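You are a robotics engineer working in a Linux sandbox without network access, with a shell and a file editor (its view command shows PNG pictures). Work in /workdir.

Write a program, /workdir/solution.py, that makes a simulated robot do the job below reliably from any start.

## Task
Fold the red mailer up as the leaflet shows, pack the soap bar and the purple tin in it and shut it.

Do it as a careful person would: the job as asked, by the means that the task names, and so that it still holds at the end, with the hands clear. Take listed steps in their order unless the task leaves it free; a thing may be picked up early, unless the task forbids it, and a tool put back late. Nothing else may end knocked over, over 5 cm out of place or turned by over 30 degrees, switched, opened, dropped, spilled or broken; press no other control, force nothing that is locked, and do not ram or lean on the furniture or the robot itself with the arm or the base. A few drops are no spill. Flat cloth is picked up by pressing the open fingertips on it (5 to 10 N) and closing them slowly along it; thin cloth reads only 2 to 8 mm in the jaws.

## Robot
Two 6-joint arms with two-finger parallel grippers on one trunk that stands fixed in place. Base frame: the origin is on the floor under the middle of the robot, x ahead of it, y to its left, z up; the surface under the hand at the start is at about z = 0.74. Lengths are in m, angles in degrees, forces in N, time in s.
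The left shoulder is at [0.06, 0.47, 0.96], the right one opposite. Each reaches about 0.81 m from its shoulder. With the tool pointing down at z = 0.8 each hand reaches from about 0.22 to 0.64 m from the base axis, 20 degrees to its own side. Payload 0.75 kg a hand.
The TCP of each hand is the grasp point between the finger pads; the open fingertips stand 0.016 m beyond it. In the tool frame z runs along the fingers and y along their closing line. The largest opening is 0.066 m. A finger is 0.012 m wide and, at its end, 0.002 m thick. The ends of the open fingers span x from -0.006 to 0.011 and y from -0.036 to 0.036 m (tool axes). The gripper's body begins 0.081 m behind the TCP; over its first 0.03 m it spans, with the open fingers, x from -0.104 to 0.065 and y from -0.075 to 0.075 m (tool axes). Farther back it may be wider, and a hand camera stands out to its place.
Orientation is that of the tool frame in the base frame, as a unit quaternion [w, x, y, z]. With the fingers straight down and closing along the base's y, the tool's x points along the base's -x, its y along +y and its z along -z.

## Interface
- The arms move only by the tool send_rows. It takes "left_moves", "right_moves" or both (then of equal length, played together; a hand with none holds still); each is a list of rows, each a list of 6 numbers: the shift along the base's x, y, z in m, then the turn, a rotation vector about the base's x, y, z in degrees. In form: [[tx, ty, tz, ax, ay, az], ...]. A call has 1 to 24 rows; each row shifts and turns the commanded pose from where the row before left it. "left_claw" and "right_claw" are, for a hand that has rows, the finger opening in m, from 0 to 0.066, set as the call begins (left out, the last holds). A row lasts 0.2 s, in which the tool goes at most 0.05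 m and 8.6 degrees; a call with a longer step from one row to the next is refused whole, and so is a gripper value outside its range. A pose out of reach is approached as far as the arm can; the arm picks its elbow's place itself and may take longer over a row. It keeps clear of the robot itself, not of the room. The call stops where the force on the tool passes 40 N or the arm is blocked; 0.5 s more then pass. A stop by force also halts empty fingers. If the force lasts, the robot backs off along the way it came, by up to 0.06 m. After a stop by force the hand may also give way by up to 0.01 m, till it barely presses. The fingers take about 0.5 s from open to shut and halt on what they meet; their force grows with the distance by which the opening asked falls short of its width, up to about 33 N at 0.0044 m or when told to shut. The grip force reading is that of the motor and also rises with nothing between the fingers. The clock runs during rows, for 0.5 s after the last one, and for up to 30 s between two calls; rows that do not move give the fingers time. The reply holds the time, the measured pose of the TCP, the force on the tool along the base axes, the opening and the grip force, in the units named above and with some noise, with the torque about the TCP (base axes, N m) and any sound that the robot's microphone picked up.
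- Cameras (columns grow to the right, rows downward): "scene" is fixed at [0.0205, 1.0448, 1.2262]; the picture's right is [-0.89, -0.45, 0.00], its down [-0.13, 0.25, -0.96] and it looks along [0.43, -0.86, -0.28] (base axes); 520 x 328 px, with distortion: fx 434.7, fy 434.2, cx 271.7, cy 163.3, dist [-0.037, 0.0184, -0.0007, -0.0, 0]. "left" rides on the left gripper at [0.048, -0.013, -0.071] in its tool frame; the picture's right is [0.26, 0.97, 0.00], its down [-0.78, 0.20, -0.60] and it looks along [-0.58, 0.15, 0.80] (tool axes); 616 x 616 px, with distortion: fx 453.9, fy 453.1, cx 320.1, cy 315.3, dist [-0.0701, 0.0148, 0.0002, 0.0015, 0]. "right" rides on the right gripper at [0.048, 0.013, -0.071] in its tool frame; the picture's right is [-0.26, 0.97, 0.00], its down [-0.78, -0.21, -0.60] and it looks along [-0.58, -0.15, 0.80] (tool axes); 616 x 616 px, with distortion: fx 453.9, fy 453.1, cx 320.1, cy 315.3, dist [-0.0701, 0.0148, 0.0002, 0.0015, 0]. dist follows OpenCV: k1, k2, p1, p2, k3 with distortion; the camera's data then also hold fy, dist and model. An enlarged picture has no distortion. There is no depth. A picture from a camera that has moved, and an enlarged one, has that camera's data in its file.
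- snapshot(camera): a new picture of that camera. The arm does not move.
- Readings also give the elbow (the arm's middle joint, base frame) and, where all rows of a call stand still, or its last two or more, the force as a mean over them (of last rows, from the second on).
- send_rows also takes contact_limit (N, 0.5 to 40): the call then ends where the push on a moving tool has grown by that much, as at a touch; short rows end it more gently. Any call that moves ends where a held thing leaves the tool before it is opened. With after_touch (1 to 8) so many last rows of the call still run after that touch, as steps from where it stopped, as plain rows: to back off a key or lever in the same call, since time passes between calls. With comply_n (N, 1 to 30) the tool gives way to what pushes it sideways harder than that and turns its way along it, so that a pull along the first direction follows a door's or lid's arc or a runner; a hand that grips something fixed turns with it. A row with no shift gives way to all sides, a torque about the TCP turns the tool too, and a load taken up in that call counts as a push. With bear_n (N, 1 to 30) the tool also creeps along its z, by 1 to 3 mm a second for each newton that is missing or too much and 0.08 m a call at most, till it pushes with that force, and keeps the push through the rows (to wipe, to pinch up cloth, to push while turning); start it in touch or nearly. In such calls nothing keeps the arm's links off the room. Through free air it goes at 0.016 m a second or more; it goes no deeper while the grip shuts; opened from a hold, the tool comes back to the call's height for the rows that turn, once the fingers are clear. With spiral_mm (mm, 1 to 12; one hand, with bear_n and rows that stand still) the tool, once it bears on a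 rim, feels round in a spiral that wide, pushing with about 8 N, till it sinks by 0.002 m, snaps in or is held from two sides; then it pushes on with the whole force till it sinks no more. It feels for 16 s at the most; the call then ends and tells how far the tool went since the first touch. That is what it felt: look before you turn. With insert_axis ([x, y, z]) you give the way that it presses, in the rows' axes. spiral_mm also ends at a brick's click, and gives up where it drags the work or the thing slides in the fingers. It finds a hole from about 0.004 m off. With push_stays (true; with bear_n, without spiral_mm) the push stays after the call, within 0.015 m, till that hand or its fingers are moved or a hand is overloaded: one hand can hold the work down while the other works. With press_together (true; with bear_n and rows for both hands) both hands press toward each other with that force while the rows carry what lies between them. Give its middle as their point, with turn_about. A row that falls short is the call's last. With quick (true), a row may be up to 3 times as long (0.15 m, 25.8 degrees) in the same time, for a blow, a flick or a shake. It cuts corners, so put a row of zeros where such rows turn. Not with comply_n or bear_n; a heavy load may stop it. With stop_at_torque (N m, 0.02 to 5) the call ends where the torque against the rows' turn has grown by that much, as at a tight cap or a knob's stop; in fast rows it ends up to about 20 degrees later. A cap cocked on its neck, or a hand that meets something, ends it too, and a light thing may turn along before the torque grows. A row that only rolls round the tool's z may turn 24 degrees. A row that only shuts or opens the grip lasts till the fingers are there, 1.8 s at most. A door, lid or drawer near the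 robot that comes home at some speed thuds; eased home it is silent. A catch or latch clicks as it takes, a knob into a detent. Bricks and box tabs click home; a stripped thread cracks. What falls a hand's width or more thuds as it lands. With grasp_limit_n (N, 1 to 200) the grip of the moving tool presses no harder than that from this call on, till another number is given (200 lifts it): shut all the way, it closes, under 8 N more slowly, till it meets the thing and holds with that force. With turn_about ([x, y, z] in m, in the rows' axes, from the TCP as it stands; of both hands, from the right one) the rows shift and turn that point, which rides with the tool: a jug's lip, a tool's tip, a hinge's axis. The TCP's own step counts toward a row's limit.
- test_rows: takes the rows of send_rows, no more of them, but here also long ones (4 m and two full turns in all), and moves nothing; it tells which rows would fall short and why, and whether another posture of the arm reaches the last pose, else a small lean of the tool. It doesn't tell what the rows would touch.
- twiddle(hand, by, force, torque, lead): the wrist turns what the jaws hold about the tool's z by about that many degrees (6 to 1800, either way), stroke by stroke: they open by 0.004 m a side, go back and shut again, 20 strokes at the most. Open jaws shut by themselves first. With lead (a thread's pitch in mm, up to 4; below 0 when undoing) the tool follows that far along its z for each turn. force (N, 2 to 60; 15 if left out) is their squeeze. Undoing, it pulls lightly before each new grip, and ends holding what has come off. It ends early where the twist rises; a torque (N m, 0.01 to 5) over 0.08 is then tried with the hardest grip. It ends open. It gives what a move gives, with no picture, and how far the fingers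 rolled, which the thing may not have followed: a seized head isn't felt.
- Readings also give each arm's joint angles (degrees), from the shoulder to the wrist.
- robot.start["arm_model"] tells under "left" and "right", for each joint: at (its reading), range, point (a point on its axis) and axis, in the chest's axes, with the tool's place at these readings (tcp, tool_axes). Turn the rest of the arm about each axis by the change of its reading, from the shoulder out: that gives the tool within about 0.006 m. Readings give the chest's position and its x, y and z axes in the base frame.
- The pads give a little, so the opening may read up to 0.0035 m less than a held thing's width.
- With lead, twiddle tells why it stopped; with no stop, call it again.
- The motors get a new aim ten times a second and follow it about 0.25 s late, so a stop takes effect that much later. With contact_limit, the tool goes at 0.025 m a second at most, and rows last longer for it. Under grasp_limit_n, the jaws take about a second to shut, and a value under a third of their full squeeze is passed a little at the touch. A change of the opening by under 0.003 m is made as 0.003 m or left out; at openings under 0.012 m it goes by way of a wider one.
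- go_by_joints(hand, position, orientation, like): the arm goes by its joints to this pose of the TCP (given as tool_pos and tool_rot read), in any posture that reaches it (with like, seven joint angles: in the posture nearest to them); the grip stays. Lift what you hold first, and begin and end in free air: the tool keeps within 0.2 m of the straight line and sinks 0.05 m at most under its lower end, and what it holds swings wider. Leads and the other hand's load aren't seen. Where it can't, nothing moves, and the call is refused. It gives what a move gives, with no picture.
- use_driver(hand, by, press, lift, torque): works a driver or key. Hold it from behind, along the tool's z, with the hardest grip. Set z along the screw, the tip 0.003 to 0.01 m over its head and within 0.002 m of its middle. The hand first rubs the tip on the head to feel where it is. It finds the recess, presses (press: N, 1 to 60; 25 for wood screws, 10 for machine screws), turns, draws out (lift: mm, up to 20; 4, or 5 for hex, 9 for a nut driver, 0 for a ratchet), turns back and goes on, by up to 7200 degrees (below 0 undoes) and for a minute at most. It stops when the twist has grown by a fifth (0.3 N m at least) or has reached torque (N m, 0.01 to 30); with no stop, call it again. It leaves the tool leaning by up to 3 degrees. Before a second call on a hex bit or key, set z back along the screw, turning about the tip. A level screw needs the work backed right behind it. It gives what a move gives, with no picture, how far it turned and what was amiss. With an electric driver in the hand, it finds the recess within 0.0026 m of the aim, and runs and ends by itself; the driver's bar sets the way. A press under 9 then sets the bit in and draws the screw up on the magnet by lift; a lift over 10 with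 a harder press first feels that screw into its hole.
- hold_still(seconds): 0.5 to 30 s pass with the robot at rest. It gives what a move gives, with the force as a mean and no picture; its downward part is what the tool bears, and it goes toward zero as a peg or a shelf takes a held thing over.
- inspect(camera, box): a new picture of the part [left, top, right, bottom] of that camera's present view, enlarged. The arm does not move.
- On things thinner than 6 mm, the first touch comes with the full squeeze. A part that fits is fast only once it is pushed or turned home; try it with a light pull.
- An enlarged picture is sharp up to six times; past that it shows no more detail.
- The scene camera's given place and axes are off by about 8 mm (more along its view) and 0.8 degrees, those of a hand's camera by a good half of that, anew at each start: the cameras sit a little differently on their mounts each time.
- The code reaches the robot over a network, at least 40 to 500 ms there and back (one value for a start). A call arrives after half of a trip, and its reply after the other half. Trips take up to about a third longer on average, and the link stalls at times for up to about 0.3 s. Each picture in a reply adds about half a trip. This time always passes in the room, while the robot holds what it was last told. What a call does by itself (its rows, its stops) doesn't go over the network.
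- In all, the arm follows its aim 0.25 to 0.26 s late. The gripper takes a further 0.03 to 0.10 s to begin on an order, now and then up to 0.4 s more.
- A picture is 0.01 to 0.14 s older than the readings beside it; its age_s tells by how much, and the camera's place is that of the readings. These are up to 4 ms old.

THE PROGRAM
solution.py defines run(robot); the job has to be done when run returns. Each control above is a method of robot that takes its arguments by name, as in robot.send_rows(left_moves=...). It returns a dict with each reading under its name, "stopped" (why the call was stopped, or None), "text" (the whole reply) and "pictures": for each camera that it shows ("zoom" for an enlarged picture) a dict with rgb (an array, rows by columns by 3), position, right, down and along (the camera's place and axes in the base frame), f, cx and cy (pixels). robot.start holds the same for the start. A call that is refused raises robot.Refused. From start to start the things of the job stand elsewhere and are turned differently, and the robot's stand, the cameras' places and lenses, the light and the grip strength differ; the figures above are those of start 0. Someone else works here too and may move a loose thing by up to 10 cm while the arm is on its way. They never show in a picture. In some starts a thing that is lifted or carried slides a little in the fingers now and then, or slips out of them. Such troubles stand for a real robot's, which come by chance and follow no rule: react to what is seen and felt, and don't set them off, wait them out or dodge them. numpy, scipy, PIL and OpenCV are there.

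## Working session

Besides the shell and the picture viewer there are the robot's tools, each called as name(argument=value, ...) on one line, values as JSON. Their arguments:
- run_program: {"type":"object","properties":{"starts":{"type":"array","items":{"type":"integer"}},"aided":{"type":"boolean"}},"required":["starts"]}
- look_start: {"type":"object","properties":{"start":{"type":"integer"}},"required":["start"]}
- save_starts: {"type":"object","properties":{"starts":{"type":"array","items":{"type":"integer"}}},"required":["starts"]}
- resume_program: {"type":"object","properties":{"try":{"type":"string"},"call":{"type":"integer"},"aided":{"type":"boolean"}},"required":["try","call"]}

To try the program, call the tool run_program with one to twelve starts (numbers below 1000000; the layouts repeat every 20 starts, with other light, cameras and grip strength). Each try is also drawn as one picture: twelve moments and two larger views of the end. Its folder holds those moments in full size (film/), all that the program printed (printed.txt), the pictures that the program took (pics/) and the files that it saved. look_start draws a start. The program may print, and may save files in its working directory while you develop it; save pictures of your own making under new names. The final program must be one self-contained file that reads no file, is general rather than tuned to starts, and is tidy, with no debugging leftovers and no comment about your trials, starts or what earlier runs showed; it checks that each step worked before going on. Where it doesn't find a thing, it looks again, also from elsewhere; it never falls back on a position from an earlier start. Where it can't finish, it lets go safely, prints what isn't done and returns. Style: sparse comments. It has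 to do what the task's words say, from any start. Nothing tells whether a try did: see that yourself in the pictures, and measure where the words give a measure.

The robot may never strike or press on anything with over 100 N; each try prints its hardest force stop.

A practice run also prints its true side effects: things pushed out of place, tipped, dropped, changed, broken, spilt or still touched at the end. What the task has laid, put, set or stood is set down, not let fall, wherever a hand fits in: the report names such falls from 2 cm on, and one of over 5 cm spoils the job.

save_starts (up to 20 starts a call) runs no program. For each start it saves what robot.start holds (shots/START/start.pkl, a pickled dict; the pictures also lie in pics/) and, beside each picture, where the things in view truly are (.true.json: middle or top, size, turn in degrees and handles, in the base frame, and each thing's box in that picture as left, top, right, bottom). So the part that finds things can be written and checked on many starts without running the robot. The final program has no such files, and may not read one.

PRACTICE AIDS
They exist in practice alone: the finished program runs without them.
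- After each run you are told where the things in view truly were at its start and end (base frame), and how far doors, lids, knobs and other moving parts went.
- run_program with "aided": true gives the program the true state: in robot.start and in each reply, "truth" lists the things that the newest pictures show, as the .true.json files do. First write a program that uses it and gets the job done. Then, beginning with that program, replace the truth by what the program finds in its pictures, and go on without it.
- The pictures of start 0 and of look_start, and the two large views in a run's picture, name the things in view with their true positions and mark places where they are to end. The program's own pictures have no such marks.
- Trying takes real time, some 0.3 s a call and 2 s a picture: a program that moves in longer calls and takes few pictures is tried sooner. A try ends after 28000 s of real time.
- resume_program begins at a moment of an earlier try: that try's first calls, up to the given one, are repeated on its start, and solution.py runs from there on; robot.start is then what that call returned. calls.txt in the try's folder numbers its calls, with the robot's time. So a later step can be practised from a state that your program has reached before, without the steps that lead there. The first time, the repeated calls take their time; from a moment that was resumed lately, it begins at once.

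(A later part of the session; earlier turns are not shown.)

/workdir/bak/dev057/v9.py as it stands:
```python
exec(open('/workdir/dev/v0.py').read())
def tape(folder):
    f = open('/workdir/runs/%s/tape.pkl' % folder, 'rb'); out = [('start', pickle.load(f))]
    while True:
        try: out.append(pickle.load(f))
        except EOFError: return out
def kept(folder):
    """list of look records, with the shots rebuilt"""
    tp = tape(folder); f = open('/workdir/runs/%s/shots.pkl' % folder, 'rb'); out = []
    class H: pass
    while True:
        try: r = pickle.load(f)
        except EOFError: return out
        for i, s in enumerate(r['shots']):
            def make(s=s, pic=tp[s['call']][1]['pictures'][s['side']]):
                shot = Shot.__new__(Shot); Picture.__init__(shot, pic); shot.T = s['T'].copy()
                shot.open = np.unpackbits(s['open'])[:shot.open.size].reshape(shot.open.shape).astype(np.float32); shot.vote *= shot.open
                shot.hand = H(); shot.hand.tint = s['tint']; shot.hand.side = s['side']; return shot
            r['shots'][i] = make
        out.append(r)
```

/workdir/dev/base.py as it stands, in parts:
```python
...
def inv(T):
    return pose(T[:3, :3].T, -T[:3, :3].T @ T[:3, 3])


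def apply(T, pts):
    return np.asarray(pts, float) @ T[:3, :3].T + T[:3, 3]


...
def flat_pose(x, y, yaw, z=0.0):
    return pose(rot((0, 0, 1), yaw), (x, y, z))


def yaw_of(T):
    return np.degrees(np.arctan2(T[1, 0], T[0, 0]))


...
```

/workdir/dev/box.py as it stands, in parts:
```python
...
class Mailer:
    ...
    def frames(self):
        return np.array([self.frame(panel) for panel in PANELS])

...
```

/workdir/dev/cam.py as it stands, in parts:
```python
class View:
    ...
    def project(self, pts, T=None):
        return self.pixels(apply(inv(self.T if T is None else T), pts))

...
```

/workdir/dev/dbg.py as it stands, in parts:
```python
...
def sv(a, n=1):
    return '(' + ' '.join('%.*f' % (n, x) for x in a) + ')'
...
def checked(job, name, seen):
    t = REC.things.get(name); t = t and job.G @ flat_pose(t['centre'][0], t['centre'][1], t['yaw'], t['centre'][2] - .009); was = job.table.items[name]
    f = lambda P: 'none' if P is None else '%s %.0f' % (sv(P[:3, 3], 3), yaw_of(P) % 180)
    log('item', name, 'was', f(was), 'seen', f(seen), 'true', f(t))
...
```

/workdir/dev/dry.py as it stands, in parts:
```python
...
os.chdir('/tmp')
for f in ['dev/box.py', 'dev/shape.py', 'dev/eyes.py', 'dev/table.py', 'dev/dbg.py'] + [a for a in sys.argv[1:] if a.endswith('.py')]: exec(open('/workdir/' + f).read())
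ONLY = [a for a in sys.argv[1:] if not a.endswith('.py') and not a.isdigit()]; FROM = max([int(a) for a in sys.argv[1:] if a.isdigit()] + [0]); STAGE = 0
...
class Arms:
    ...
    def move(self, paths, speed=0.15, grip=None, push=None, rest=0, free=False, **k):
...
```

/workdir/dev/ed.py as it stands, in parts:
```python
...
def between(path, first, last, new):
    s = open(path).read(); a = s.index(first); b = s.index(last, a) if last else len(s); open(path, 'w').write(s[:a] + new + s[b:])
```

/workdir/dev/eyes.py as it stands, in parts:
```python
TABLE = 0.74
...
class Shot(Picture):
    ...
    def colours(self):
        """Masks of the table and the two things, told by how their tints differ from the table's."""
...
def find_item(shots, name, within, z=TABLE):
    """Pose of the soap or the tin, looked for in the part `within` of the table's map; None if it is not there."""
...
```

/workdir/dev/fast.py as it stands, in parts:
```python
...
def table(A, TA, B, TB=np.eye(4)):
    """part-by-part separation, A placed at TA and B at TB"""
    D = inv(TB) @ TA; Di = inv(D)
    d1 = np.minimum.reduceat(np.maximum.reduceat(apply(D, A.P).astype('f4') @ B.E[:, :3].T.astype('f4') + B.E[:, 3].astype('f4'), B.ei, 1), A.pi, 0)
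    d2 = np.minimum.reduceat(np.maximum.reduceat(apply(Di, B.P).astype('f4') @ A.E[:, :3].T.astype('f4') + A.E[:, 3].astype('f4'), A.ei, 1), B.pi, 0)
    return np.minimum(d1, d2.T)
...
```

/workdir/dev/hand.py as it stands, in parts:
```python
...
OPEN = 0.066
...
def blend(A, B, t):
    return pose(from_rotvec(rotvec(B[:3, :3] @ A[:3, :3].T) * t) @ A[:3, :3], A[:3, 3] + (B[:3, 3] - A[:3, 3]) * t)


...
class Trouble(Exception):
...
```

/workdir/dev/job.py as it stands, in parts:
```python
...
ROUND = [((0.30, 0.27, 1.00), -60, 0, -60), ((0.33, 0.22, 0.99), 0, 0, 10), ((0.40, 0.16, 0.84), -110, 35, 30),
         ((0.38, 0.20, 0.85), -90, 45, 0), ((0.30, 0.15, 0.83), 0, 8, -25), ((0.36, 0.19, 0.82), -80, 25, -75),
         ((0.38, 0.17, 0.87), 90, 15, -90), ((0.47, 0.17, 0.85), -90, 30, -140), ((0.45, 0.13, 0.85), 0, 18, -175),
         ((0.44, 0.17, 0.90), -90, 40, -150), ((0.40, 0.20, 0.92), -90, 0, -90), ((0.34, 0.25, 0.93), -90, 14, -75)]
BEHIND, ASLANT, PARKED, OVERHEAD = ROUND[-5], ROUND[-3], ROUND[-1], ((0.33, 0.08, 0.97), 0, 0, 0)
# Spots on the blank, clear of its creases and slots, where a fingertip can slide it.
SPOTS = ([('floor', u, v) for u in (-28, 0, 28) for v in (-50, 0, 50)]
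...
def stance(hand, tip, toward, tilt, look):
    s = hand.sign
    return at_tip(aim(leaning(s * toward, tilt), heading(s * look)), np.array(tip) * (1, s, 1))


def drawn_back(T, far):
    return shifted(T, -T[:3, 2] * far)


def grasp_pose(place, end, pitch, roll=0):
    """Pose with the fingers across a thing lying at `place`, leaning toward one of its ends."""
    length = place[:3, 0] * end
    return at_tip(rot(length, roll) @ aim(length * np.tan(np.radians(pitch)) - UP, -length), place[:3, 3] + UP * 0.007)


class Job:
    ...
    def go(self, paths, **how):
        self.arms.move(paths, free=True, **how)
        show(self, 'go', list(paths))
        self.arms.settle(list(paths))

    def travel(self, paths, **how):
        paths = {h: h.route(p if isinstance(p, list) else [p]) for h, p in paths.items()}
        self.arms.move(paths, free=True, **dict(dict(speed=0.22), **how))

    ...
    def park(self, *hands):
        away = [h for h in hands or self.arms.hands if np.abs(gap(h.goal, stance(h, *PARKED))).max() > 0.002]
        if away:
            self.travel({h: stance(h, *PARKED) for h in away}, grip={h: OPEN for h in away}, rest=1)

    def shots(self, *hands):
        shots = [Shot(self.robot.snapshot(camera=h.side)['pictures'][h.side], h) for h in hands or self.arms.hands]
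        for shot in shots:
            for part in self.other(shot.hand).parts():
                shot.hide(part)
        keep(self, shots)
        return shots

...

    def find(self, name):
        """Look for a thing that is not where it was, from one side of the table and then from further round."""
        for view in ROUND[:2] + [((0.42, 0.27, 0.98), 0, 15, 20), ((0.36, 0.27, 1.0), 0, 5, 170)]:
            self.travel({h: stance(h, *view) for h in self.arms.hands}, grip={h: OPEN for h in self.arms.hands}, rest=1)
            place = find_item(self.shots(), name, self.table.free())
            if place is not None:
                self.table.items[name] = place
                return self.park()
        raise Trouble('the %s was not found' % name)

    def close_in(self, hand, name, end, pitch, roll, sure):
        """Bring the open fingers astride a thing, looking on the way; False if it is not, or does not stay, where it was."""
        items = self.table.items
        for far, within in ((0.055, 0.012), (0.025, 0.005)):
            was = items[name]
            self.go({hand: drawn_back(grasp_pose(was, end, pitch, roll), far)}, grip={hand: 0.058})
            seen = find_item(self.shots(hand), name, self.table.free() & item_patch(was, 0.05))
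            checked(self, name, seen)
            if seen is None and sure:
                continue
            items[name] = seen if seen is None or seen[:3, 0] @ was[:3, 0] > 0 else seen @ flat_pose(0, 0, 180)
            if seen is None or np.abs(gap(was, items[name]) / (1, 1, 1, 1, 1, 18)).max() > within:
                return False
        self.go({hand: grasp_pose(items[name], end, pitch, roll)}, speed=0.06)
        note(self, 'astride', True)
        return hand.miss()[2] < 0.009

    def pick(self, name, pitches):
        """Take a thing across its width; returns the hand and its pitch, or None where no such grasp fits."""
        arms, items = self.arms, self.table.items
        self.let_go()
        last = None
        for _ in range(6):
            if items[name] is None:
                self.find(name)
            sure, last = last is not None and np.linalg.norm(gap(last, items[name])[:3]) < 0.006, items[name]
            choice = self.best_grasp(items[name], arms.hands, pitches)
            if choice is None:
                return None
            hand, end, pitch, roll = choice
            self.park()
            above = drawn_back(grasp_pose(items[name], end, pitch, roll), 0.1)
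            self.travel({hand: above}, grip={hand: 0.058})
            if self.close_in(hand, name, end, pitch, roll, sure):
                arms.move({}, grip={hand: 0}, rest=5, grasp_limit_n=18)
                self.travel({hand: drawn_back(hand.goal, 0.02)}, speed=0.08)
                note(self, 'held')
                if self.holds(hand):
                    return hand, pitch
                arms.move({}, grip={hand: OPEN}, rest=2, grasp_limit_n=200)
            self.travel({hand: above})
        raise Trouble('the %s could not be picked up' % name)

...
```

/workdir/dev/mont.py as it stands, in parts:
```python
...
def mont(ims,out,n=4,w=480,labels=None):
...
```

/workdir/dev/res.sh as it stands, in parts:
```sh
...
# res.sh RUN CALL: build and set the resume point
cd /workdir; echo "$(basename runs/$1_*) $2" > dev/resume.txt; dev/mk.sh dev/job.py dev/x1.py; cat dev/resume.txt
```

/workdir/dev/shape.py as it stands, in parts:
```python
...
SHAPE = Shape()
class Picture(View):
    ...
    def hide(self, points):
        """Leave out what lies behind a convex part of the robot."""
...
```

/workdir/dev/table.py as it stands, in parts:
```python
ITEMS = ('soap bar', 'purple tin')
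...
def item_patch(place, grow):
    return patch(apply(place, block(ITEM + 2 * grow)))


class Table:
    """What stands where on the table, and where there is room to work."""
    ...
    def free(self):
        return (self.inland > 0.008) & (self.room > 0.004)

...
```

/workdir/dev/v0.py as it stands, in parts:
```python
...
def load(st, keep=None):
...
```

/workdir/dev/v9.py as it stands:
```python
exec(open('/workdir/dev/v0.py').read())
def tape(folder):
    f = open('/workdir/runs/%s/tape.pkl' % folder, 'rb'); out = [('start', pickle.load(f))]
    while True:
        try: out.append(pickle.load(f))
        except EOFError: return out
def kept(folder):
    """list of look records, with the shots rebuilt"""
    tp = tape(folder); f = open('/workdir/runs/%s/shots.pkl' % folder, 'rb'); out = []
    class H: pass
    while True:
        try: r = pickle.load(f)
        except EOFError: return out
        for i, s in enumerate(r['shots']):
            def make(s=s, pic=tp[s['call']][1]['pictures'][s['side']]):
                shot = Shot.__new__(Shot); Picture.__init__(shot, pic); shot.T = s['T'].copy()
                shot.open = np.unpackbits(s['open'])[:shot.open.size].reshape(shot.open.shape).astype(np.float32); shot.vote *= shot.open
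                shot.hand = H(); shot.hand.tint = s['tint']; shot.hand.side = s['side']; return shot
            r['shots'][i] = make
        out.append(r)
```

```bash
cd /workdir && sed -n 60,245p dev/hand.py; awk -F: '$1>=478 && $1<=495' runs/057_start49/log.txt | cut -c1-175; grep -h -E "alone" runs/05[67]_*/log.txt | cut -c1-120
```

```text
        self.width = reply[s + '_width']

    def pose(self):
        return self.chain.frames(self.q + self.offset)[0]

    def tip(self, y=0.0):
        return apply(self.pose(), TIP + (0, y, 0))

    def miss(self, y=0.0):
        return self.tip(y) - apply(self.goal, TIP + (0, y, 0))

    def posture(self, T):
        """Joint angles for a pose, with the wrist unflipped and clear of its stops."""
        wrist = T[:3, 3] - 0.205 * T[:3, 2] - self.chain.point[0]
        tries = [self.chain.solve(T, [-np.degrees(np.arctan2(wrist[1], wrist[0])), 30, 70, 0, 70, roll]) for roll in (0, -120, 120)]
        return min(tries, key=lambda t: t[1] * 1000 + 3 * (t[0][4] < 0) + abs(t[0][3]) / 90 + abs(t[0][5]) / 400)[0]

    def stretch(self, T):
        return np.linalg.norm(T[:3, 3] - 0.205 * T[:3, 2] - self.chain.point[0])

    def ease(self, T):
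        """Degrees that the arm keeps from its stops, from full stretch and from a straight wrist."""
        if self.stretch(T) > 0.62:
            return -90.0
        q, (low, high) = self.posture(T), self.chain.range.T
        if np.abs(gap(self.chain.frames(q)[0], T)).max() > 0.001:
            return -90.0
        return min((q - low).min(), (high - q).min(), q[2] - low[2] - 15, abs(q[4]) - 10)

    def parts(self):
        return [apply(self.pose(), part) for part in list(finger_hulls(self.width, 4)) + [lattice(spans, 999) for spans in BODY]]

    def route(self, poses):
        """Straight lines for the fingertip, with the wrist turning the way that its stops allow."""
        path, A, p = [], self.goal, self.q_goal + self.offset
        for B in poses:
            q = self.posture(B)
            n = int(np.abs(q - p).max() / 15) + 1
            for t in np.arange(1, n) / n:
                path.append(at_tip(self.chain.frames(p + (q - p) * t)[0][:3, :3], apply(A, TIP) * (1 - t) + apply(B, TIP) * t))
            path.append(B)
            A, p = B, q
        return path

    def loaded(self):
        return np.linalg.norm(self.force) > 10

    def catch_up(self, y=0.0, way=None, gain=0.8):
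        """Lead the command by what the fingertip lags, in all directions or along `way`."""
        lag = -self.miss(y)
        self.trim = self.trim + gain * (lag if way is None else way * (lag @ way))
        self.trim /= max(1.0, np.linalg.norm(self.trim) / 0.02)

    def sag_map(self, T, J):
        shift = np.eye(6)
        shift[3:, 3:] = T[:3, :3]
        play = PLAY + np.radians([0, 1.45, 0, 0, 0, 0]) * np.abs(J[2])
        return np.hstack([shift, J, -J * J[2], -J * play * self.sense])

    def learn(self):
        T, J = self.chain.jacobian(self.q)
        M = self.sag_map(T, J)
        self.sag_cov[6:12, 6:12] += np.eye(6) * np.radians(0.07) ** 2
        S = M @ self.sag_cov @ M.T + J @ J.T * np.radians(0.2) ** 2 + np.eye(6) * 1e-8
        G = self.sag_cov @ M.T @ np.linalg.inv(S)
        self.sag += G @ (gap(self.command, T) - M @ self.sag)
        self.sag_cov -= G @ M @ self.sag_cov

    def led(self, T, lead):
        return pose(from_rotvec(lead[3:]) @ T[:3, :3], T[:3, 3] + lead[:3])

    def resume(self):
        """At the start and after a stopped call the command is not known, only where the hand is."""
        self.goal, self.q_goal, self.q_led = self.pose(), self.q.copy(), self.q.copy()
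        self.sense, self.push, self.trim = np.zeros(6), np.zeros(3), np.zeros(3)
        T, J = self.chain.jacobian(self.q)
        self.command = self.led(T, -self.sag_map(T, J) @ self.sag)
        self.sag_cov[:6, :6] += np.diag(np.r_[[0.005] * 3, np.radians([1.5] * 3)] ** 2)

    def row(self, goal, push):
        q, miss = self.chain.solve(goal, self.q_goal + self.offset)
        if miss > 0.003:
            raise OutOfReach('the %s hand cannot reach %s' % (self.side, np.round(goal[:3, 3], 3)))
        q -= self.offset
        T, J = self.chain.jacobian(q)
        strain = J.T @ np.r_[push, np.cross(T[:3, :3] @ TIP, push)] * self.strength / STIFFNESS
        q_led = q + np.degrees(strain)
        self.sense = np.clip(self.sense + (q_led - self.q_led) / 0.15, -1, 1)
        self.goal, self.q_goal, self.q_led, self.push = goal, q, q_led, push
        step = gap(self.command, self.led(shifted(T, self.trim), J @ strain - self.sag_map(T, J) @ self.sag))
        step /= max(1.0, np.linalg.norm(step[:3]) / 0.049, np.degrees(np.linalg.norm(step[3:])) / 8.5)
        self.command = self.led(self.command, step)
        return [float(x) for x in np.r_[step[:3], np.degrees(step[3:])]]


class Trouble(Exception):
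    pass


class Stopped(Trouble):
    pass


class OutOfReach(Trouble):
    pass


class Arms:
    def __init__(self, robot):
        self.robot = robot
        self.left, self.right = (Hand(robot.start, s) for s in SIDES)
        self.hands = (self.left, self.right)
        self.clicks = 0

    def move(self, paths, speed=0.15, grip=None, push=None, rest=0, free=False, **extra):
        """Play lists of poses, one list for each hand; the push goes over to `push` on the way."""
        grip, push = grip or {}, push or {}
        for h in paths if free else ():
            h.trim = np.zeros(3)
        paths = {h: [h.goal] + (p if isinstance(p, list) else [p]) for h, p in paths.items()}
        for h in list(grip) + list(push):
            paths.setdefault(h, [h.goal, h.goal])
        marks = {}
        for h, p in paths.items():
            d = [gap(a, b) for a, b in zip(p, p[1:])]
            marks[h] = np.cumsum([0] + [max(np.linalg.norm(x[:3]) / (0.2 * speed), np.degrees(np.linalg.norm(x[3:])) / 6, 1e-6) for x in d])
        n = int(np.ceil(max([m[-1] for m in marks.values()] + [np.linalg.norm(push[h] - h.push) / 3 for h in push] + [1])))
        plan = {}
        for h, p in paths.items():
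            first, last = h.push, np.array(push.get(h, h.push), float)
            plan[h] = []
            for t in list(np.arange(1, n + 1) / n) + [1.0] * rest:
                s = np.interp(t * marks[h][-1], marks[h], np.arange(len(p)))
                i = min(int(s), len(p) - 2)
                plan[h].append((blend(p[i], p[i + 1], s - i), first + (last - first) * t))
        for h, w in grip.items():
            h.opening = w
        self.play(plan, dict({h.side + '_claw': float(w) for h, w in grip.items()}, **extra))
        if free:
            for h in paths:
                if not h.loaded():
                    h.learn()

    def play(self, plan, extra):
        """Send (pose, push) steps. Springy card in the jaws can end a call early; then go on from there."""
        for _ in range(40):
            rows = {h.side + '_moves': [h.row(*step) for step in steps[:24]] for h, steps in plan.items()}
            self.take(self.robot.send_rows(**rows, **extra))
            why = self.reply['stopped'] or next((key for key in self.reply if 'out of reach' in key), None)
            done, extra = 24, {}
            if why:
                kept = {h: (h.goal, h.push, h.trim) for h in self.hands}
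                for h in self.hands:
                    h.resume()
                if 'left the tool' not in why:
                    for h in self.hands:
                        if 'force' in why and h.side + ' hand' in why:
                            h.strength = max(h.strength - 0.15, 0.7)
                    raise Stopped(why)
                done = int(re.search(r'row (\d+)', why).group(1)) - 1
                length = max(len(steps) for steps in plan.values())
                for h, (goal, push, h.trim) in kept.items():
                    plan.setdefault(h, [(goal, push)] * length)
                    extra[h.side + '_claw'] = float(h.opening)
            plan = {h: steps[done:] for h, steps in plan.items() if steps[done:]}
            if not plan:
                return
        raise Stopped('the move is stopped again and again')

    def wait(self, seconds):
        self.take(self.robot.hold_still(seconds=seconds))

    def take(self, reply):
        self.reply = reply
        self.clicks += 'click' in reply['text']
        for h in self.hands:
            h.take(reply)

    def settle(self, hands, within=0.0012, tries=3):
        for _ in range(tries):
            off = [h for h in hands if np.linalg.norm(h.miss()) > within and not h.loaded()]
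            if not off:
                return
            for h in off:
                h.q_led = h.q.copy()
            self.move({h: h.goal for h in off}, rest=1, free=True)
478: back | l (-9 24 5) e(-0 2 0) F(-3 4 22) w0.0 | r (-10 -115 85) e(-0 0 2) F(1 2 1) w65.5 box (2 0) 0.1 rO=50 rT=1 rI=22  
480: off | l (-9 24 5) e(-0 2 0) F(-2 4 23) w0.0 | r (-9 -193 141) e(1 1 -0) F(3 2 -2) w65.5 box (2 0) 0.0   
482: LOOK 0.88 (0.353 -0.013) -6.0 err (1 1) 0.2 rO=51 rI=23
482: ==== ck 16 stand the right wall t=983 cpu=29
482: STEP lock the right wall 
484: go | r (-0 -153 36) e(1 0 1) F(-2 -1 2) w36.5   
484: open | l (-10 25 5) e(-0 2 0) F(-3 3 22) w0.0 | r (-0 -153 36) e(1 0 1) F(-2 -1 2) w36.5 box (1 1) 0.2   
485: roll 0.5 r (-1.6 -123.7 48.8) e(-1 -0 0) F(-3 -1 2) w44 box (1 1) 0.2 rO=66  
486: roll 1.0 r (-0.8 -90.9 53.8) e(0 -0 -0) F(0 -4 -3) w40 box (1 1) 0.2 rO=90 rT=7 rI=27  
487: roll 1.5 r (-0.7 -87.6 52.1) e(0 -1 -0) F(-1 -7 1) w40 box (1 1) 0.2 rBe=93 rT=19 rI=38  
488: roll 2.0 r (-0.6 -83.7 51.2) e(0 -1 1) F(-0 -5 2) w36 box (1 1) 0.2 rT=37 rI=39  
489: roll 2.5 r (-0.7 -80.6 47.3) e(0 1 1) F(-0 -2 3) w33 box (1 1) 0.3 rT=60  
491: roll 3.0 r (-1.2 -81.9 39.4) e(-0 -1 -4) F(2 3 5) w26 box (1 1) 0.3 rFe=89 rBe=89 rO=88 rT=94 rI=43  
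495: alone r (-2.2 -82.3 37.9) e(-1 -1 -5) F(2 3 6) w27 box (1 0) 0.4 rT=98 rI=41  
349: alone l (0.4 77.9 47.7) e(1 -3 5) F(0 0 1) w28 box (-0 -1) 0.1 lBe=92 lT=84 lI=25  
435: alone r (-0.4 -78.0 47.0) e(1 3 4) F(-0 -2 0) w27 box (-1 3) 0.1 rO=88 rT=78 rI=33  
426: alone l (-0.1 77.4 48.2) e(1 -3 5) F(-0 1 1) w27 box (-0 -3) -0.1 lBe=91 lI=30  
509: alone r (-0.4 -77.6 47.2) e(1 3 4) F(-1 -1 1) w26 box (-0 2) 0.5 rI=31  
490: alone l (0.7 76.5 50.9) e(2 -4 8) F(-1 1 0) w27 box (1 -1) -0.0 lBe=90 lT=63 lI=29  
576: alone r (0.8 -77.2 48.6) e(2 4 6) F(0 -1 1) w28 box (1 5) 0.9 rBe=92 rT=71 rI=26  
491: alone l (-0.4 76.8 48.7) e(1 -4 6) F(0 0 1) w27 box (-0 -2) -0.2 lBe=90 lT=74 lI=25  
577: alone r (0.2 -77.7 47.4) e(1 3 4) F(1 -1 1) w26 box (-0 2) 0.1 rT=78 rI=31  
479: alone l (0.3 76.3 47.0) e(1 -5 4) F(0 1 1) w28 box (0 -2) 0.4 lFe=97 lBe=92 lT=80 lI=27  
546: alone r (-1.3 -83.4 37.3) e(-0 -3 -6) F(1 2 8) w27 box (1 -0) 0.7 rFe=89 rBe=89  
392: alone l (0.3 77.7 48.2) e(1 -3 5) F(-1 0 2) w27 box (0 -4) 0.0 lFe=95 lBe=93 lO=89 lT=75 lI=33  
502: alone r (-0.4 -76.5 48.2) e(1 4 5) F(-1 -0 1) w28 box (0 1) 0.4 rFe=93 rBe=92 rT=76 rI=29  
436: alone l (0.1 75.6 49.1) e(1 -5 6) F(-0 1 0) w28 box (-0 -3) 0.1 lBe=92 lT=68 lI=32  
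525: alone r (-2.0 -82.7 37.2) e(-1 -2 -6) F(1 2 7) w27 box (0 0) 0.2 rFe=89 rBe=89 rI=42  
420: alone l (0.4 77.9 47.5) e(1 -3 4) F(-1 0 2) w28 box (1 -0) -0.0 lBe=91 lT=72 lI=29  
492: alone r (-2.7 -81.5 40.2) e(-2 -1 -3) F(1 1 1) w27 box (0 1) 0.5 rT=86 rI=42  
424: alone l (-6.2 82.3 36.1) e(-5 1 -7) F(1 -1 4) w27 box (-1 0) -0.1 lFe=89 lBe=89 lO=88 lT=98 lI=38  
504: alone r (0.1 -77.5 48.1) e(1 3 5) F(-0 0 2) w28 box (1 -1) -0.2 rT=78 rI=26  
522: alone l (0.9 78.0 47.4) e(2 -3 4) F(-1 -0 2) w28 box (0 -0) -0.5 lBe=90 lT=75 lI=31  
604: alone r (-3.3 -83.2 34.3) e(-2 -2 -9) F(2 3 8) w27 box (-1 -2) -0.1 rFe=89 rI=42  
460: alone l (1.4 77.1 48.4) e(2 -4 5) F(-1 0 2) w28 box (1 -3) -0.1 lT=74 lI=26  
540: alone r (-0.3 -77.6 48.1) e(1 3 5) F(0 -1 0) w26 box (-0 0) -0.1 rT=79 rI=27  
447: alone l (-0.2 78.9 46.7) e(1 -2 4) F(0 1 1) w28 box (1 -3) 0.8 lFe=93 lT=82 lI=28  
557: alone r (-3.0 -82.2 35.8) e(-2 -1 -7) F(2 -0 6) w26 box (1 -1) 0.3 rFe=90 rBe=90 rO=89 rT=98  
382: alone l (0.5 77.7 47.2) e(2 -3 4) F(-1 0 2) w27 box (1 -1) 0.2 lBe=90 lT=75 lI=31  
462: alone r (-2.8 -81.8 37.9) e(-2 -1 -5) F(1 0 5) w27 box (-1 -1) 0.1 rFe=90 rBe=89 rI=37  
441: alone l (1.1 76.8 48.8) e(2 -4 6) F(-0 1 2) w28 box (-1 -1) 0.1 lBe=93 lT=69 lI=30  
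512: alone r (-1.2 -81.0 37.4) e(-0 -0 -6) F(-1 -4 7) w27 box (1 0) 0.1   
406: alone l (0.8 77.1 47.3) e(2 -4 4) F(-0 0 0) w28 box (1 -3) -0.2 lBe=91 lO=88 lI=31  
482: alone r (-1.4 -81.6 38.3) e(-0 -1 -5) F(-1 -1 5) w27 box (-1 0) 0.3   
420: alone l (0.2 77.7 47.7) e(1 -3 5) F(-1 1 1) w27 box (2 -2) 0.1 lFe=94 lBe=91 lO=89 lT=78 lI=25  
504: alone r (-0.1 -77.3 47.4) e(1 4 4) F(-0 -1 2) w28 box (0 2) 0.1 rT=80 rI=28  
493: alone l (-0.7 77.9 47.0) e(0 -3 4) F(1 1 0) w26 box (-1 -1) 0.1 lO=89 lI=30  
562: alone r (-1.9 -81.7 36.8) e(-1 -1 -6) F(0 1 8) w27 box (1 -1) 0.2 F=88 rFe=91 rBe=90  
422: alone l (1.2 78.1 48.5) e(2 -3 5) F(-1 -0 1) w28 box (0 -1) 0.1 lT=72 lI=31  
502: alone r (-0.3 -77.9 47.2) e(1 3 4) F(-0 -1 1) w26 box (1 3) 0.6 rO=89 rT=78 rI=33  
439: alone l (1.2 77.2 47.3) e(2 -4 4) F(-1 0 1) w28 box (0 -1) -0.0 lBe=90 lT=87 lI=12  
503: alone r (0.5 -76.8 48.3) e(1 4 5) F(-0 -1 1) w28 box (0 4) 0.5 rFe=89 rBe=89 rO=85 rI=27  
489: alone l (0.7 76.8 48.6) e(2 -4 6) F(-1 1 1) w27 box (1 -0) -0.1 lFe=94 lBe=90 lT=76 lI=26  
570: alone r (-2.7 -81.8 37.4) e(-2 -1 -6) F(-0 0 5) w28 box (1 1) -0.2 rFe=90 rBe=89 rI=32  
466: alone l (-1.6 77.2 46.6) e(-1 -4 4) F(-0 -0 2) w27 box (2 -4) 0.1 lO=86 lT=85 lI=26  
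551: alone r (-1.5 -80.3 35.7) e(-0 1 -7) F(-2 -2 7) w27 box (-1 -1) 1.1 rFe=91 rBe=90  
453: alone l (0.9 77.8 48.6) e(2 -3 6) F(-0 1 1) w19 box (0 -3) -0.3 B=85 lBe=90 lT=83 lI=31  
543: alone r (-3.5 -81.3 37.8) e(-2 -0 -5) F(0 -1 4) w26 box (-0 -0) 0.3 rFe=89 rT=95 rI=40  
499: alone l (0.4 77.7 47.5) e(1 -3 4) F(-1 1 1) w26 box (1 -3) -0.2 lBe=91 lT=78 lI=31  
575: alone r (0.1 -77.2 48.0) e(1 4 5) F(-1 -1 1) w26 box (0 2) 0.0 rT=75 rI=25  
414: alone l (-4.7 81.2 35.8) e(-4 0 -7) F(2 -0 6) w27 box (-1 -0) 0.5 lFe=90 lBe=90 lO=88 lT=98  
495: alone r (-2.2 -82.3 37.9) e(-1 -1 -5) F(2 3 6) w27 box (1 0) 0.4 rT=98 rI=41  
545: alone r (1.2 -76.6 49.2) e(2 4 6) F(1 -0 -0) w27 box (0 19) 0.5 rFe=89 rO=67 rT=71 rI=45  
651: alone r (0.7 -76.2 48.2) e(2 5 5) F(-0 -0 -1) w27 box (0 14) 0.5 rFe=90 rBe=90 rO=74 rT=72  
```

```bash
cd /workdir && cat dev/ed.py dev/rec.py && python3 - <<'E'
import sys; sys.path.insert(0,'dev')
p='dev/job.py'; s=open(p).read()
old=s[s.index("    def find(self, name):"):s.index("        self.go({hand: grasp_pose(items[name], end, pitch, roll)}, speed=0.06)")]
new='''    def find(self, name):
        """Look for a thing that is not where it was, from one side of the table and then from further round."""
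        for view in SEARCH:
            self.travel({h: stance(h, *view) for h in self.arms.hands}, grip={h: OPEN for h in self.arms.hands}, rest=1)
            place = spot_item(self.shots(), name, self.table.free(), self.box)
            if place is not None:
                self.table.items[name] = place
                return self.park()
        raise Trouble('the %s was not found' % name)

    def close_in(self, hand, name, end, pitch, roll, sure):
        """Bring the open fingers astride a thing, looking on the way; False if it is not, or does not stay, where it was."""
        items = self.table.items
        for far, within, trust in ((0.055, (0.012, 0.012, 12), 1.0), (0.025, (0.012, 0.007, 7), 0.5)):
            was = items[name]
            self.go({hand: drawn_back(grasp_pose(was, end, pitch, roll), far)}, grip={hand: 0.058})
            seen = find_item(self.shots(hand), name, self.table.free() & item_patch(was, 0.05))
            checked(self, name, seen)
            if seen is None and sure:
                continue
            items[name] = seen = seen if seen is None or seen[:3, 0] @ was[:3, 0] > 0 else seen @ flat_pose(0, 0, 180)
            if seen is None or (np.abs([*(inv(was) @ seen)[:2, 3], yaw_of(inv(was) @ seen)]) > within).any():
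                return False
            items[name] = blend(was, seen, trust)
'''
s=s.replace(old,new)
s=s.replace("# Spots on the blank,","SEARCH = ROUND[:2] + [((0.42, 0.27, 0.98), 0, 15, 20), ((0.44, 0.24, 0.97), 0, 0, -60), PARKED, ((0.36, 0.27, 1.0), 0, 5, 170)]\n# Spots on the blank,")
open(p,'w').write(s)
p='dev/eyes.py'; s=open(p).read()
s+='''

def spot_item(shots, name, within, box):
    """Look for a thing in views of which some may have the mailer, or something else, before it."""
    for shot in shots:
        for T, corners in zip(box.frames(), SHAPE.corners):
            if apply(T, corners)[:, 2].max() > TABLE + 0.02:
                shot.hide(apply(T, corners))
    places = (find_item(some, name, within) for some in [shots] + [[shot] for shot in shots])
    return next((place for place in places if place is not None), None)
'''
open(p,'w').write(s)
E
cat > /tmp/f2.py <<'E'
exec(open('/workdir/dev/v9.py').read())
import multiprocessing as mp
def one(folder):
    out=[]
    K = kept(folder)
    cks=sorted(glob.glob('/workdir/runs/%s/ck*.pkl'%folder), key=lambda p:int(p.split('ck')[-1][:-4]))
    if not cks: return out
    class U(pickle.Unpickler):
        def find_class(self, m, n):
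            return globals()[n] if n in globals() and 'numpy' not in m else super().find_class(m,n)
    tb=Table.__new__(Table); tb.__dict__.update(U(open(cks[0],'rb')).load()[3]['table'])
    for r in K[12::4]:
        if len(r['shots'])!=2 or r['G'] is None: continue
        T={t['name']:t for t in r['truth']}
        box=Mailer(r['place']); box.angle=r['angle']
        for name in ITEMS:
            t=T.get(name)
            if t is None: continue
            t=r['G']@flat_pose(t['centre'][0],t['centre'][1],t['yaw'],t['centre'][2]-.009)
            P=spot_item([m() for m in r['shots']],name,tb.free(),box)
            d=None if P is None else np.linalg.norm((P-t)[:2,3])*1000
            out.append((folder,r['n'],name,d,None if P is None else P[:2,3],t[:2,3]))
    return out
if __name__=='__main__':
    F=sorted(x.split('/')[-1] for x in glob.glob('/workdir/runs/057_*'))
    with mp.Pool(4) as p: R=sum(p.map(one,F),[])
    print(len(R), 'none', sum(r[3] is None for r in R), 'ok', sum(r[3] is not None and r[3]<12 for r in R))
    for r in R:
        if r[3] is not None and r[3]>=12: print(r[:3], '%.0f'%r[3], sv(r[4],3), sv(r[5],3))
E
nproc; time python3 /tmp/f2.py
```

```text
def sub(path, old, new):
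    s = open(path).read(); assert s.count(old) == 1, (path, s.count(old), old); open(path, 'w').write(s.replace(old, new))
def between(path, first, last, new):
    s = open(path).read(); a = s.index(first); b = s.index(last, a) if last else len(s); open(path, 'w').write(s[:a] + new + s[b:])


class Recorder:
    def __init__(self, robot):
        import shutil
        self.robot, self.Refused, self.n, self.upto = robot, robot.Refused, 0, 0
        self.start, self.saved, self.things, self.fresh = robot.start, None, {}, []
        if 'arm_model' not in robot.start or robot.start['time'] > 0.5:
            folder, upto = open('/workdir/dev/resume.txt').read().split()
            self.upto = int(upto); self.tape = open('/workdir/runs/%s/tape.pkl' % folder, 'rb')
            self.start = pickle.load(self.tape)
            path = '/workdir/runs/%s/ck%s.pkl' % (folder, upto)
            if os.path.exists(path): self.saved = pickle.load(open(path, 'rb')); self.n = self.upto
        self.out = open('tape.pkl', 'wb'); pickle.dump(self.start, self.out)
    def see(self, r):
        self.fresh = r.get('truth', []); self.things.update({t['name']: t for t in self.fresh})
    def __getattr__(self, name):
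        def call(**k):
            if name == 'test_rows': return self.robot.test_rows(**k)
            self.n += 1
            if self.n <= self.upto:
                was, r = pickle.load(self.tape)
                assert was == name, (self.n, was, name)
                if self.n == self.upto: log('---- resumed at', self.n)
            else:
                r = dict(getattr(self.robot, name)(**k))
            pickle.dump((name, r), self.out); self.out.flush(); self.see(r)
            return r
        return call
_run = run
def run(robot):
    global REC
    REC = Recorder(robot)
    try: _run(REC)
    except Exception:
        import traceback; log(traceback.format_exc()[-1500:])
2
136 none 61 ok 72
('057_start25', 725, 'soap bar') 229 (0.455 -0.167) (0.387 0.052)
('057_start32', 648, 'purple tin') 22 (0.368 -0.055) (0.365 -0.033)
('057_start49', 862, 'soap bar') 14 (0.343 0.023) (0.355 0.015)
real	0m17.517s
user	0m28.588s
sys	0m3.299s
```

```bash
cd /workdir && cat > /tmp/f3.py <<'E'
exec(open('/workdir/dev/v9.py').read())
K = kept('057_start25'); r=[r for r in K if r['n']==725][0]
ims=[]
for m in r['shots']:
    s=m(); im=np.ascontiguousarray(s.rgb[...,::-1]); c=s.colours()['soap bar']; 
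    px=s.project(np.array([.455,-.167,.75])); cv2.circle(im,tuple(int(x) for x in px),12,(0,255,0),1)
    ims+= [im, np.dstack([c*255]*3).astype(np.uint8)]
mont(ims,'/tmp/m.png',4,400)
K = kept('057_start37')
class U(pickle.Unpickler):
    def find_class(self, m, n): return globals()[n] if n in globals() and 'numpy' not in m else super().find_class(m,n)
tb=Table.__new__(Table); tb.__dict__.update(U(open('/workdir/runs/057_start37/ck586.pkl','rb')).load()[3]['table'])
for r in K:
    if 584<r['n']<608:
        box=Mailer(r['place']); box.angle=r['angle']
        P=spot_item([m() for m in r['shots']],'soap bar',tb.free(),box); print(r['n'], None if P is None else (sv(P[:2,3],3), yaw_of(P)))
E
ls runs/057_start37/ck5*; python3 /tmp/f3.py
```

```text
runs/057_start37/ck507.pkl
runs/057_start37/ck541.pkl
runs/057_start37/ck554.pkl
runs/057_start37/ck586.pkl
586 ('(0.591 0.150)', np.float64(95.55))
592 None
597 ('(0.527 0.123)', np.float64(119.99999999999999))
600 None
603 None
607 None
```

View /tmp/m.png

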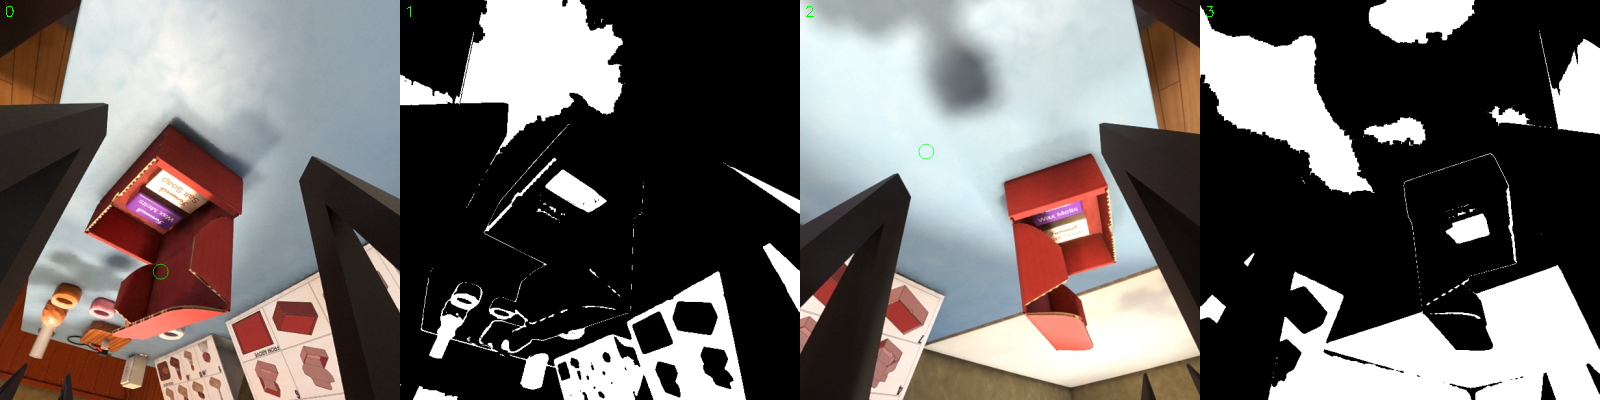

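```bash
cd /workdir && python3 - <<'E'
import sys; sys.path.insert(0,'dev'); from ed import *
p='dev/job.py'
between(p,"    def find(self, name):","    def close_in(",'''    def find(self, name, empty=()):
        """Look for a thing that is not where it was, from one side of the table and then from further round."""
        within = np.all([self.table.free()] + [~item_patch(place, 0) for place in empty], 0)
        place, shots = None, []
        for view in SEARCH:
            self.travel({h: stance(h, *view) for h in self.arms.hands}, grip={h: OPEN for h in self.arms.hands}, rest=1)
            shots += [without_mailer(shot, self.box) for shot in self.shots()]
            place = find_item(shots[-2:], name, within)
            if place is not None:
                break
        self.park()
        for shot in shots:
            place = find_item([shot], name, within) if place is None else place
        if place is None:
            raise Trouble('the %s was not found' % name)
        self.table.items[name] = place

''')
sub(p,'''        last = None
        for _ in range(6):
            if items[name] is None:
                self.find(name)
''','''        last, empty = None, []
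        for _ in range(7):
            if items[name] is None:
                self.find(name, empty)
''')
sub(p,'''                arms.move({}, grip={hand: 0}, rest=5, grasp_limit_n=18)
''','''                arms.move({}, grip={hand: 0}, rest=5, grasp_limit_n=18)
                if hand.width < 0.02:
                    empty, items[name] = empty + [items[name]], None
''')
p='dev/eyes.py'
between(p,"def spot_item(",None,'''def without_mailer(shot, box):
    """The view with what lies behind the mailer's raised panels left out."""
    for T, corners in zip(box.frames(), SHAPE.corners):
        if apply(T, corners)[:, 2].max() > TABLE + 0.02:
            shot.hide(apply(T, corners))
    return shot
''')
E
cat dev/dry.py | sed -n 1,76p; grep -n -B3 -A12 "TROUBLE" runs/057_start32/log.txt | cut -c1-170 | head -70
```

```text
# dry run: python3 dev/dry.py files... ; checks reach and clearances between notes
import sys, os, types
exec(open('/workdir/dev/geom.py').read())
os.chdir('/tmp')
for f in ['dev/box.py', 'dev/shape.py', 'dev/eyes.py', 'dev/table.py', 'dev/dbg.py'] + [a for a in sys.argv[1:] if a.endswith('.py')]: exec(open('/workdir/' + f).read())
ONLY = [a for a in sys.argv[1:] if not a.endswith('.py') and not a.isdigit()]; FROM = max([int(a) for a in sys.argv[1:] if a.isdigit()] + [0]); STAGE = 0
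DRY = True; Job.press = lambda *a, **k: None; Hand.catch_up = lambda *a, **k: None; IMG = []; POSES = []
LONG = {v: k for k, v in SHORT.items()}
def log(*a):
    if a[0] == "TROUBLE": print(*a)
    if a[0] == 'STEP' and STAGE >= FROM and STAGE <= UPTO: print('--', STAGE, *a[1:])
UPTO = int(os.environ.get('UPTO', 99))
def state(*a, **k): pass
def zoom(*a, **k): pass
def show(*a, **k): pass
def stages(job, todo):
    global STAGE
    for STAGE, f in enumerate(todo):
        if STAGE <= UPTO: f()
class Arms:
    _c = 0
    @property
    def clicks(self):
        Arms._c += 1; return Arms._c
    def __init__(self, robot):
        self.robot = robot
        self.left, self.right = (Hand(robot.start, s) for s in SIDES); self.hands = (self.left, self.right); self.trace = []; self.was = {}; self.reply = {}
    def move(self, paths, speed=0.15, grip=None, push=None, rest=0, free=False, **k):
        paths = {h: [h.goal] + (p if isinstance(p, list) else [p]) for h, p in paths.items()}
        for h, w in (grip or {}).items(): h.opening = h.width = w
        marks = {h: np.cumsum([0] + [max(np.linalg.norm(gap(a, b)[:3]) / .015, np.degrees(np.linalg.norm(gap(a, b)[3:])) / 6, 1e-6) for a, b in zip(p, p[1:])]) for h, p in paths.items()}
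        n = int(np.ceil(max([m[-1] for m in marks.values()] + [1])))
        for t in np.arange(1, n + 1) / n:
            for h, p in paths.items():
                s = np.interp(t * marks[h][-1], marks[h], np.arange(len(p))); i = min(int(s), len(p) - 2)
                h.goal = blend(p[i], p[i + 1], s - i)
                q, h.short = h.chain.solve(h.goal, h.q_goal + h.offset); h.dq = np.abs(q - h.offset - h.q_goal).max(); h.q = h.q_goal = q - h.offset
            POSES.extend((STAGE, JOB.stage if hasattr(JOB, 'stage') else '', h.side, inv(JOB.box.place) @ h.goal, h.q + h.offset) for h in paths if t == 1 or not free)
            self.trace.append({h.side: (h.goal, h.opening, h.q + h.offset, getattr(h, 'short', 0), getattr(h, 'dq', 0), h in paths) for h in self.hands})
        return True
    def settle(self, *a, **k): pass
    def wait(self, *a, **k): pass
    def take(self, *a): pass
    def check(self, tag, expect, pic):
        box = JOB.box; now = {SHORT[k]: v for k, v in box.angle.items()}; now.update({k: v for k, v in self.was.items() if k in expect}); end = dict(now, **expect)
        tr, self.trace = self.trace, []; self.was.update(expect)
        for k, v in expect.items(): box.angle[LONG[k]] = v
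        if not tr or STAGE < FROM or (ONLY and not any(str(tag).startswith(o) for o in ONLY)): return
        worst = {}; FING = {}
        def low(k, c):
            if k not in worst or c[0] < worst[k][0]: worst[k] = c
        for i, st in enumerate(tr):
            t = (i + 1) / len(tr); a = {k: now[k] + (end[k] - now[k]) * t for k in now}; bp = box_parts(box.place, a); P = {}
            for s, (T, w, q, miss, dq, moved) in st.items():
                P[s] = hand_parts(T, w, s, q)[0]; c = s[0]
                fing = {k: v for k, v in P[s].items() if k[:2] in ('f+', 'f-')}
                low(c + ' body', clear({k: v for k, v in P[s].items() if k not in fing}, bp, far=.03) + ('%.1f' % t,))
                for y in bp:
                    if y == 'floor' or (y[1:] == 'O' and a[y] == 0) or y[1:] in ('t1', 't2'): continue
                    d = clear(fing, {y: bp[y]}, far=.006)
                    if d[1]: FING[c] = dict(FING.get(c, {}), **{y: min(d[0], FING.get(c, {}).get(y, 1))})
                z, k = min((v[:, 2].min() - .74, k) for k, v in P[s].items() if k[:2] not in ('f+', 'f-')); low(c + ' table', (min(z, .03), k, '', '%.1f' % t))
                low(c + ' plat', clear(P[s], {'p': boxpts((-.2, .165), (-.38, .38), (.6, .85))}, far=.03) + ('%.1f' % t,))
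                if miss > .001: low(c + ' MISS', (-miss, '', '', '%.1f' % t))
                if abs(q[4]) < 15: low(c + ' q5', (abs(q[4]) / 1000, '', '', '%.1f' % t))
                if dq > 15: low(c + ' dq', (-dq / 1000, '', '', '%.1f' % t))
                m = np.minimum(q - CH[s].range[:, 0], CH[s].range[:, 1] - q); m[2] -= 15
                if m.min() < 6: low(c + ' lim', (m.min() / 1000, 'q%d' % (m.argmin() + 1), '', '%.1f' % t))
            low('hands', clear(P['left'], P['right'], far=.03) + ('%.1f' % t,))
        print('%-10s' % str(tag), *['%s[%s]' % (c, ' '.join('%s%+.0f' % (y, d * 1000) for y, d in v.items())) for c, v in FING.items()], '; '.join('%s %.0f %s-%s@%s' % (k, c[0] * 1000, c[1], c[2], c[3]) for k, c in worst.items() if c[0] < .0299), '| q', *[np.round(st[s][2]).astype(int).tolist() for s in SIDES if st[s][5]])
        if pic: IMG.extend(scene(box.place, end, {s: st[s][:2] for s in SIDES}, str(tag), size=(400, 300), span=.55, views=VIEWS))
VIEWS = ((-.7, -.5, .45), (0, -1, .02), (-1, 0, .02), (0, 0, 1))
robot = types.SimpleNamespace(start=START, Refused=KeyError, hold_still=lambda **k: None)
run(robot)
if IMG: save(IMG, len(VIEWS))
pickle.dump(POSES, open('/tmp/poses.pkl', 'wb'))
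43-93: go | l (1 179 11) e(1 -1 -0) F(-3 3 2) w0.0   
44-97: glance 0.75 (0.384 -0.081) -24.1 err (-1 0) 0.1 
45-99: go | r (2 -178 13) e(2 2 1) F(-2 -2 2) w0.0   
46:101: TROUBLE stopped in row 7 (right hand): the force on the tool passed its limit at 44 N (the readings are from after the stop); the commanded pose is now the measur
47-108: LOOK 0.76 (0.384 -0.080) -24.0 err (-0 -0) -0.1 
48-108: slide ['(25 180 3)', '(25 -180 3)'] cost 0.000 (0.366 -0.000) -8.0
49-110: glance 0.74 (0.384 -0.081) -24.0 err (-0 0) -0.0 
50-111: go | l (25 179 12) e(-0 -1 0) F(-3 4 1) w0.0   
51-113: glance 0.73 (0.384 -0.081) -24.0 err (-1 0) -0.1 
52-115: go | r (26 -179 13) e(1 1 1) F(-2 -2 0) w0.0   
53:120: TROUBLE stopped in row 2 (right hand): the force on the tool passed its limit at 43 N (the readings are from after the stop); the commanded pose is now the measur
54-127: LOOK 0.77 (0.382 -0.078) -22.8 err (-0 -0) 0.3 
55-127: slide ['(0 180 3)', '(0 -180 3)'] cost 0.000 (0.366 -0.000) -8.0
56-129: glance 0.74 (0.382 -0.078) -22.8 err (-0 0) 0.2 
57-130: go | l (-1 181 12) e(-1 1 0) F(-3 3 0) w0.0   
58-135: glance 0.74 (0.382 -0.078) -22.8 err (-1 0) 0.3 
59-137: go | r (0 -180 13) e(0 -0 1) F(-2 -1 1) w0.0   
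60-140: slid | l (-99 249 4) e(-2 -0 -0) F(2 -6 6) w0.0 | r (3 -96 5) e(-0 1 1) F(-4 -6 17) w0.0 box (-38 69) 13.1   
61-145: LOOK 0.71 (0.374 0.001) -9.6 err (-0 0) 0.6 
62-145: STEP raise the front wall 
63-147: glance 0.67 (0.374 0.001) -9.5 err (1 0) 0.1 
64-148: go | l (26 50 14) e(-2 0 -1) F(2 -2 0) w0.0   
65-152: glance 0.71 (0.373 0.002) -9.4 err (1 0) -0.0 
```

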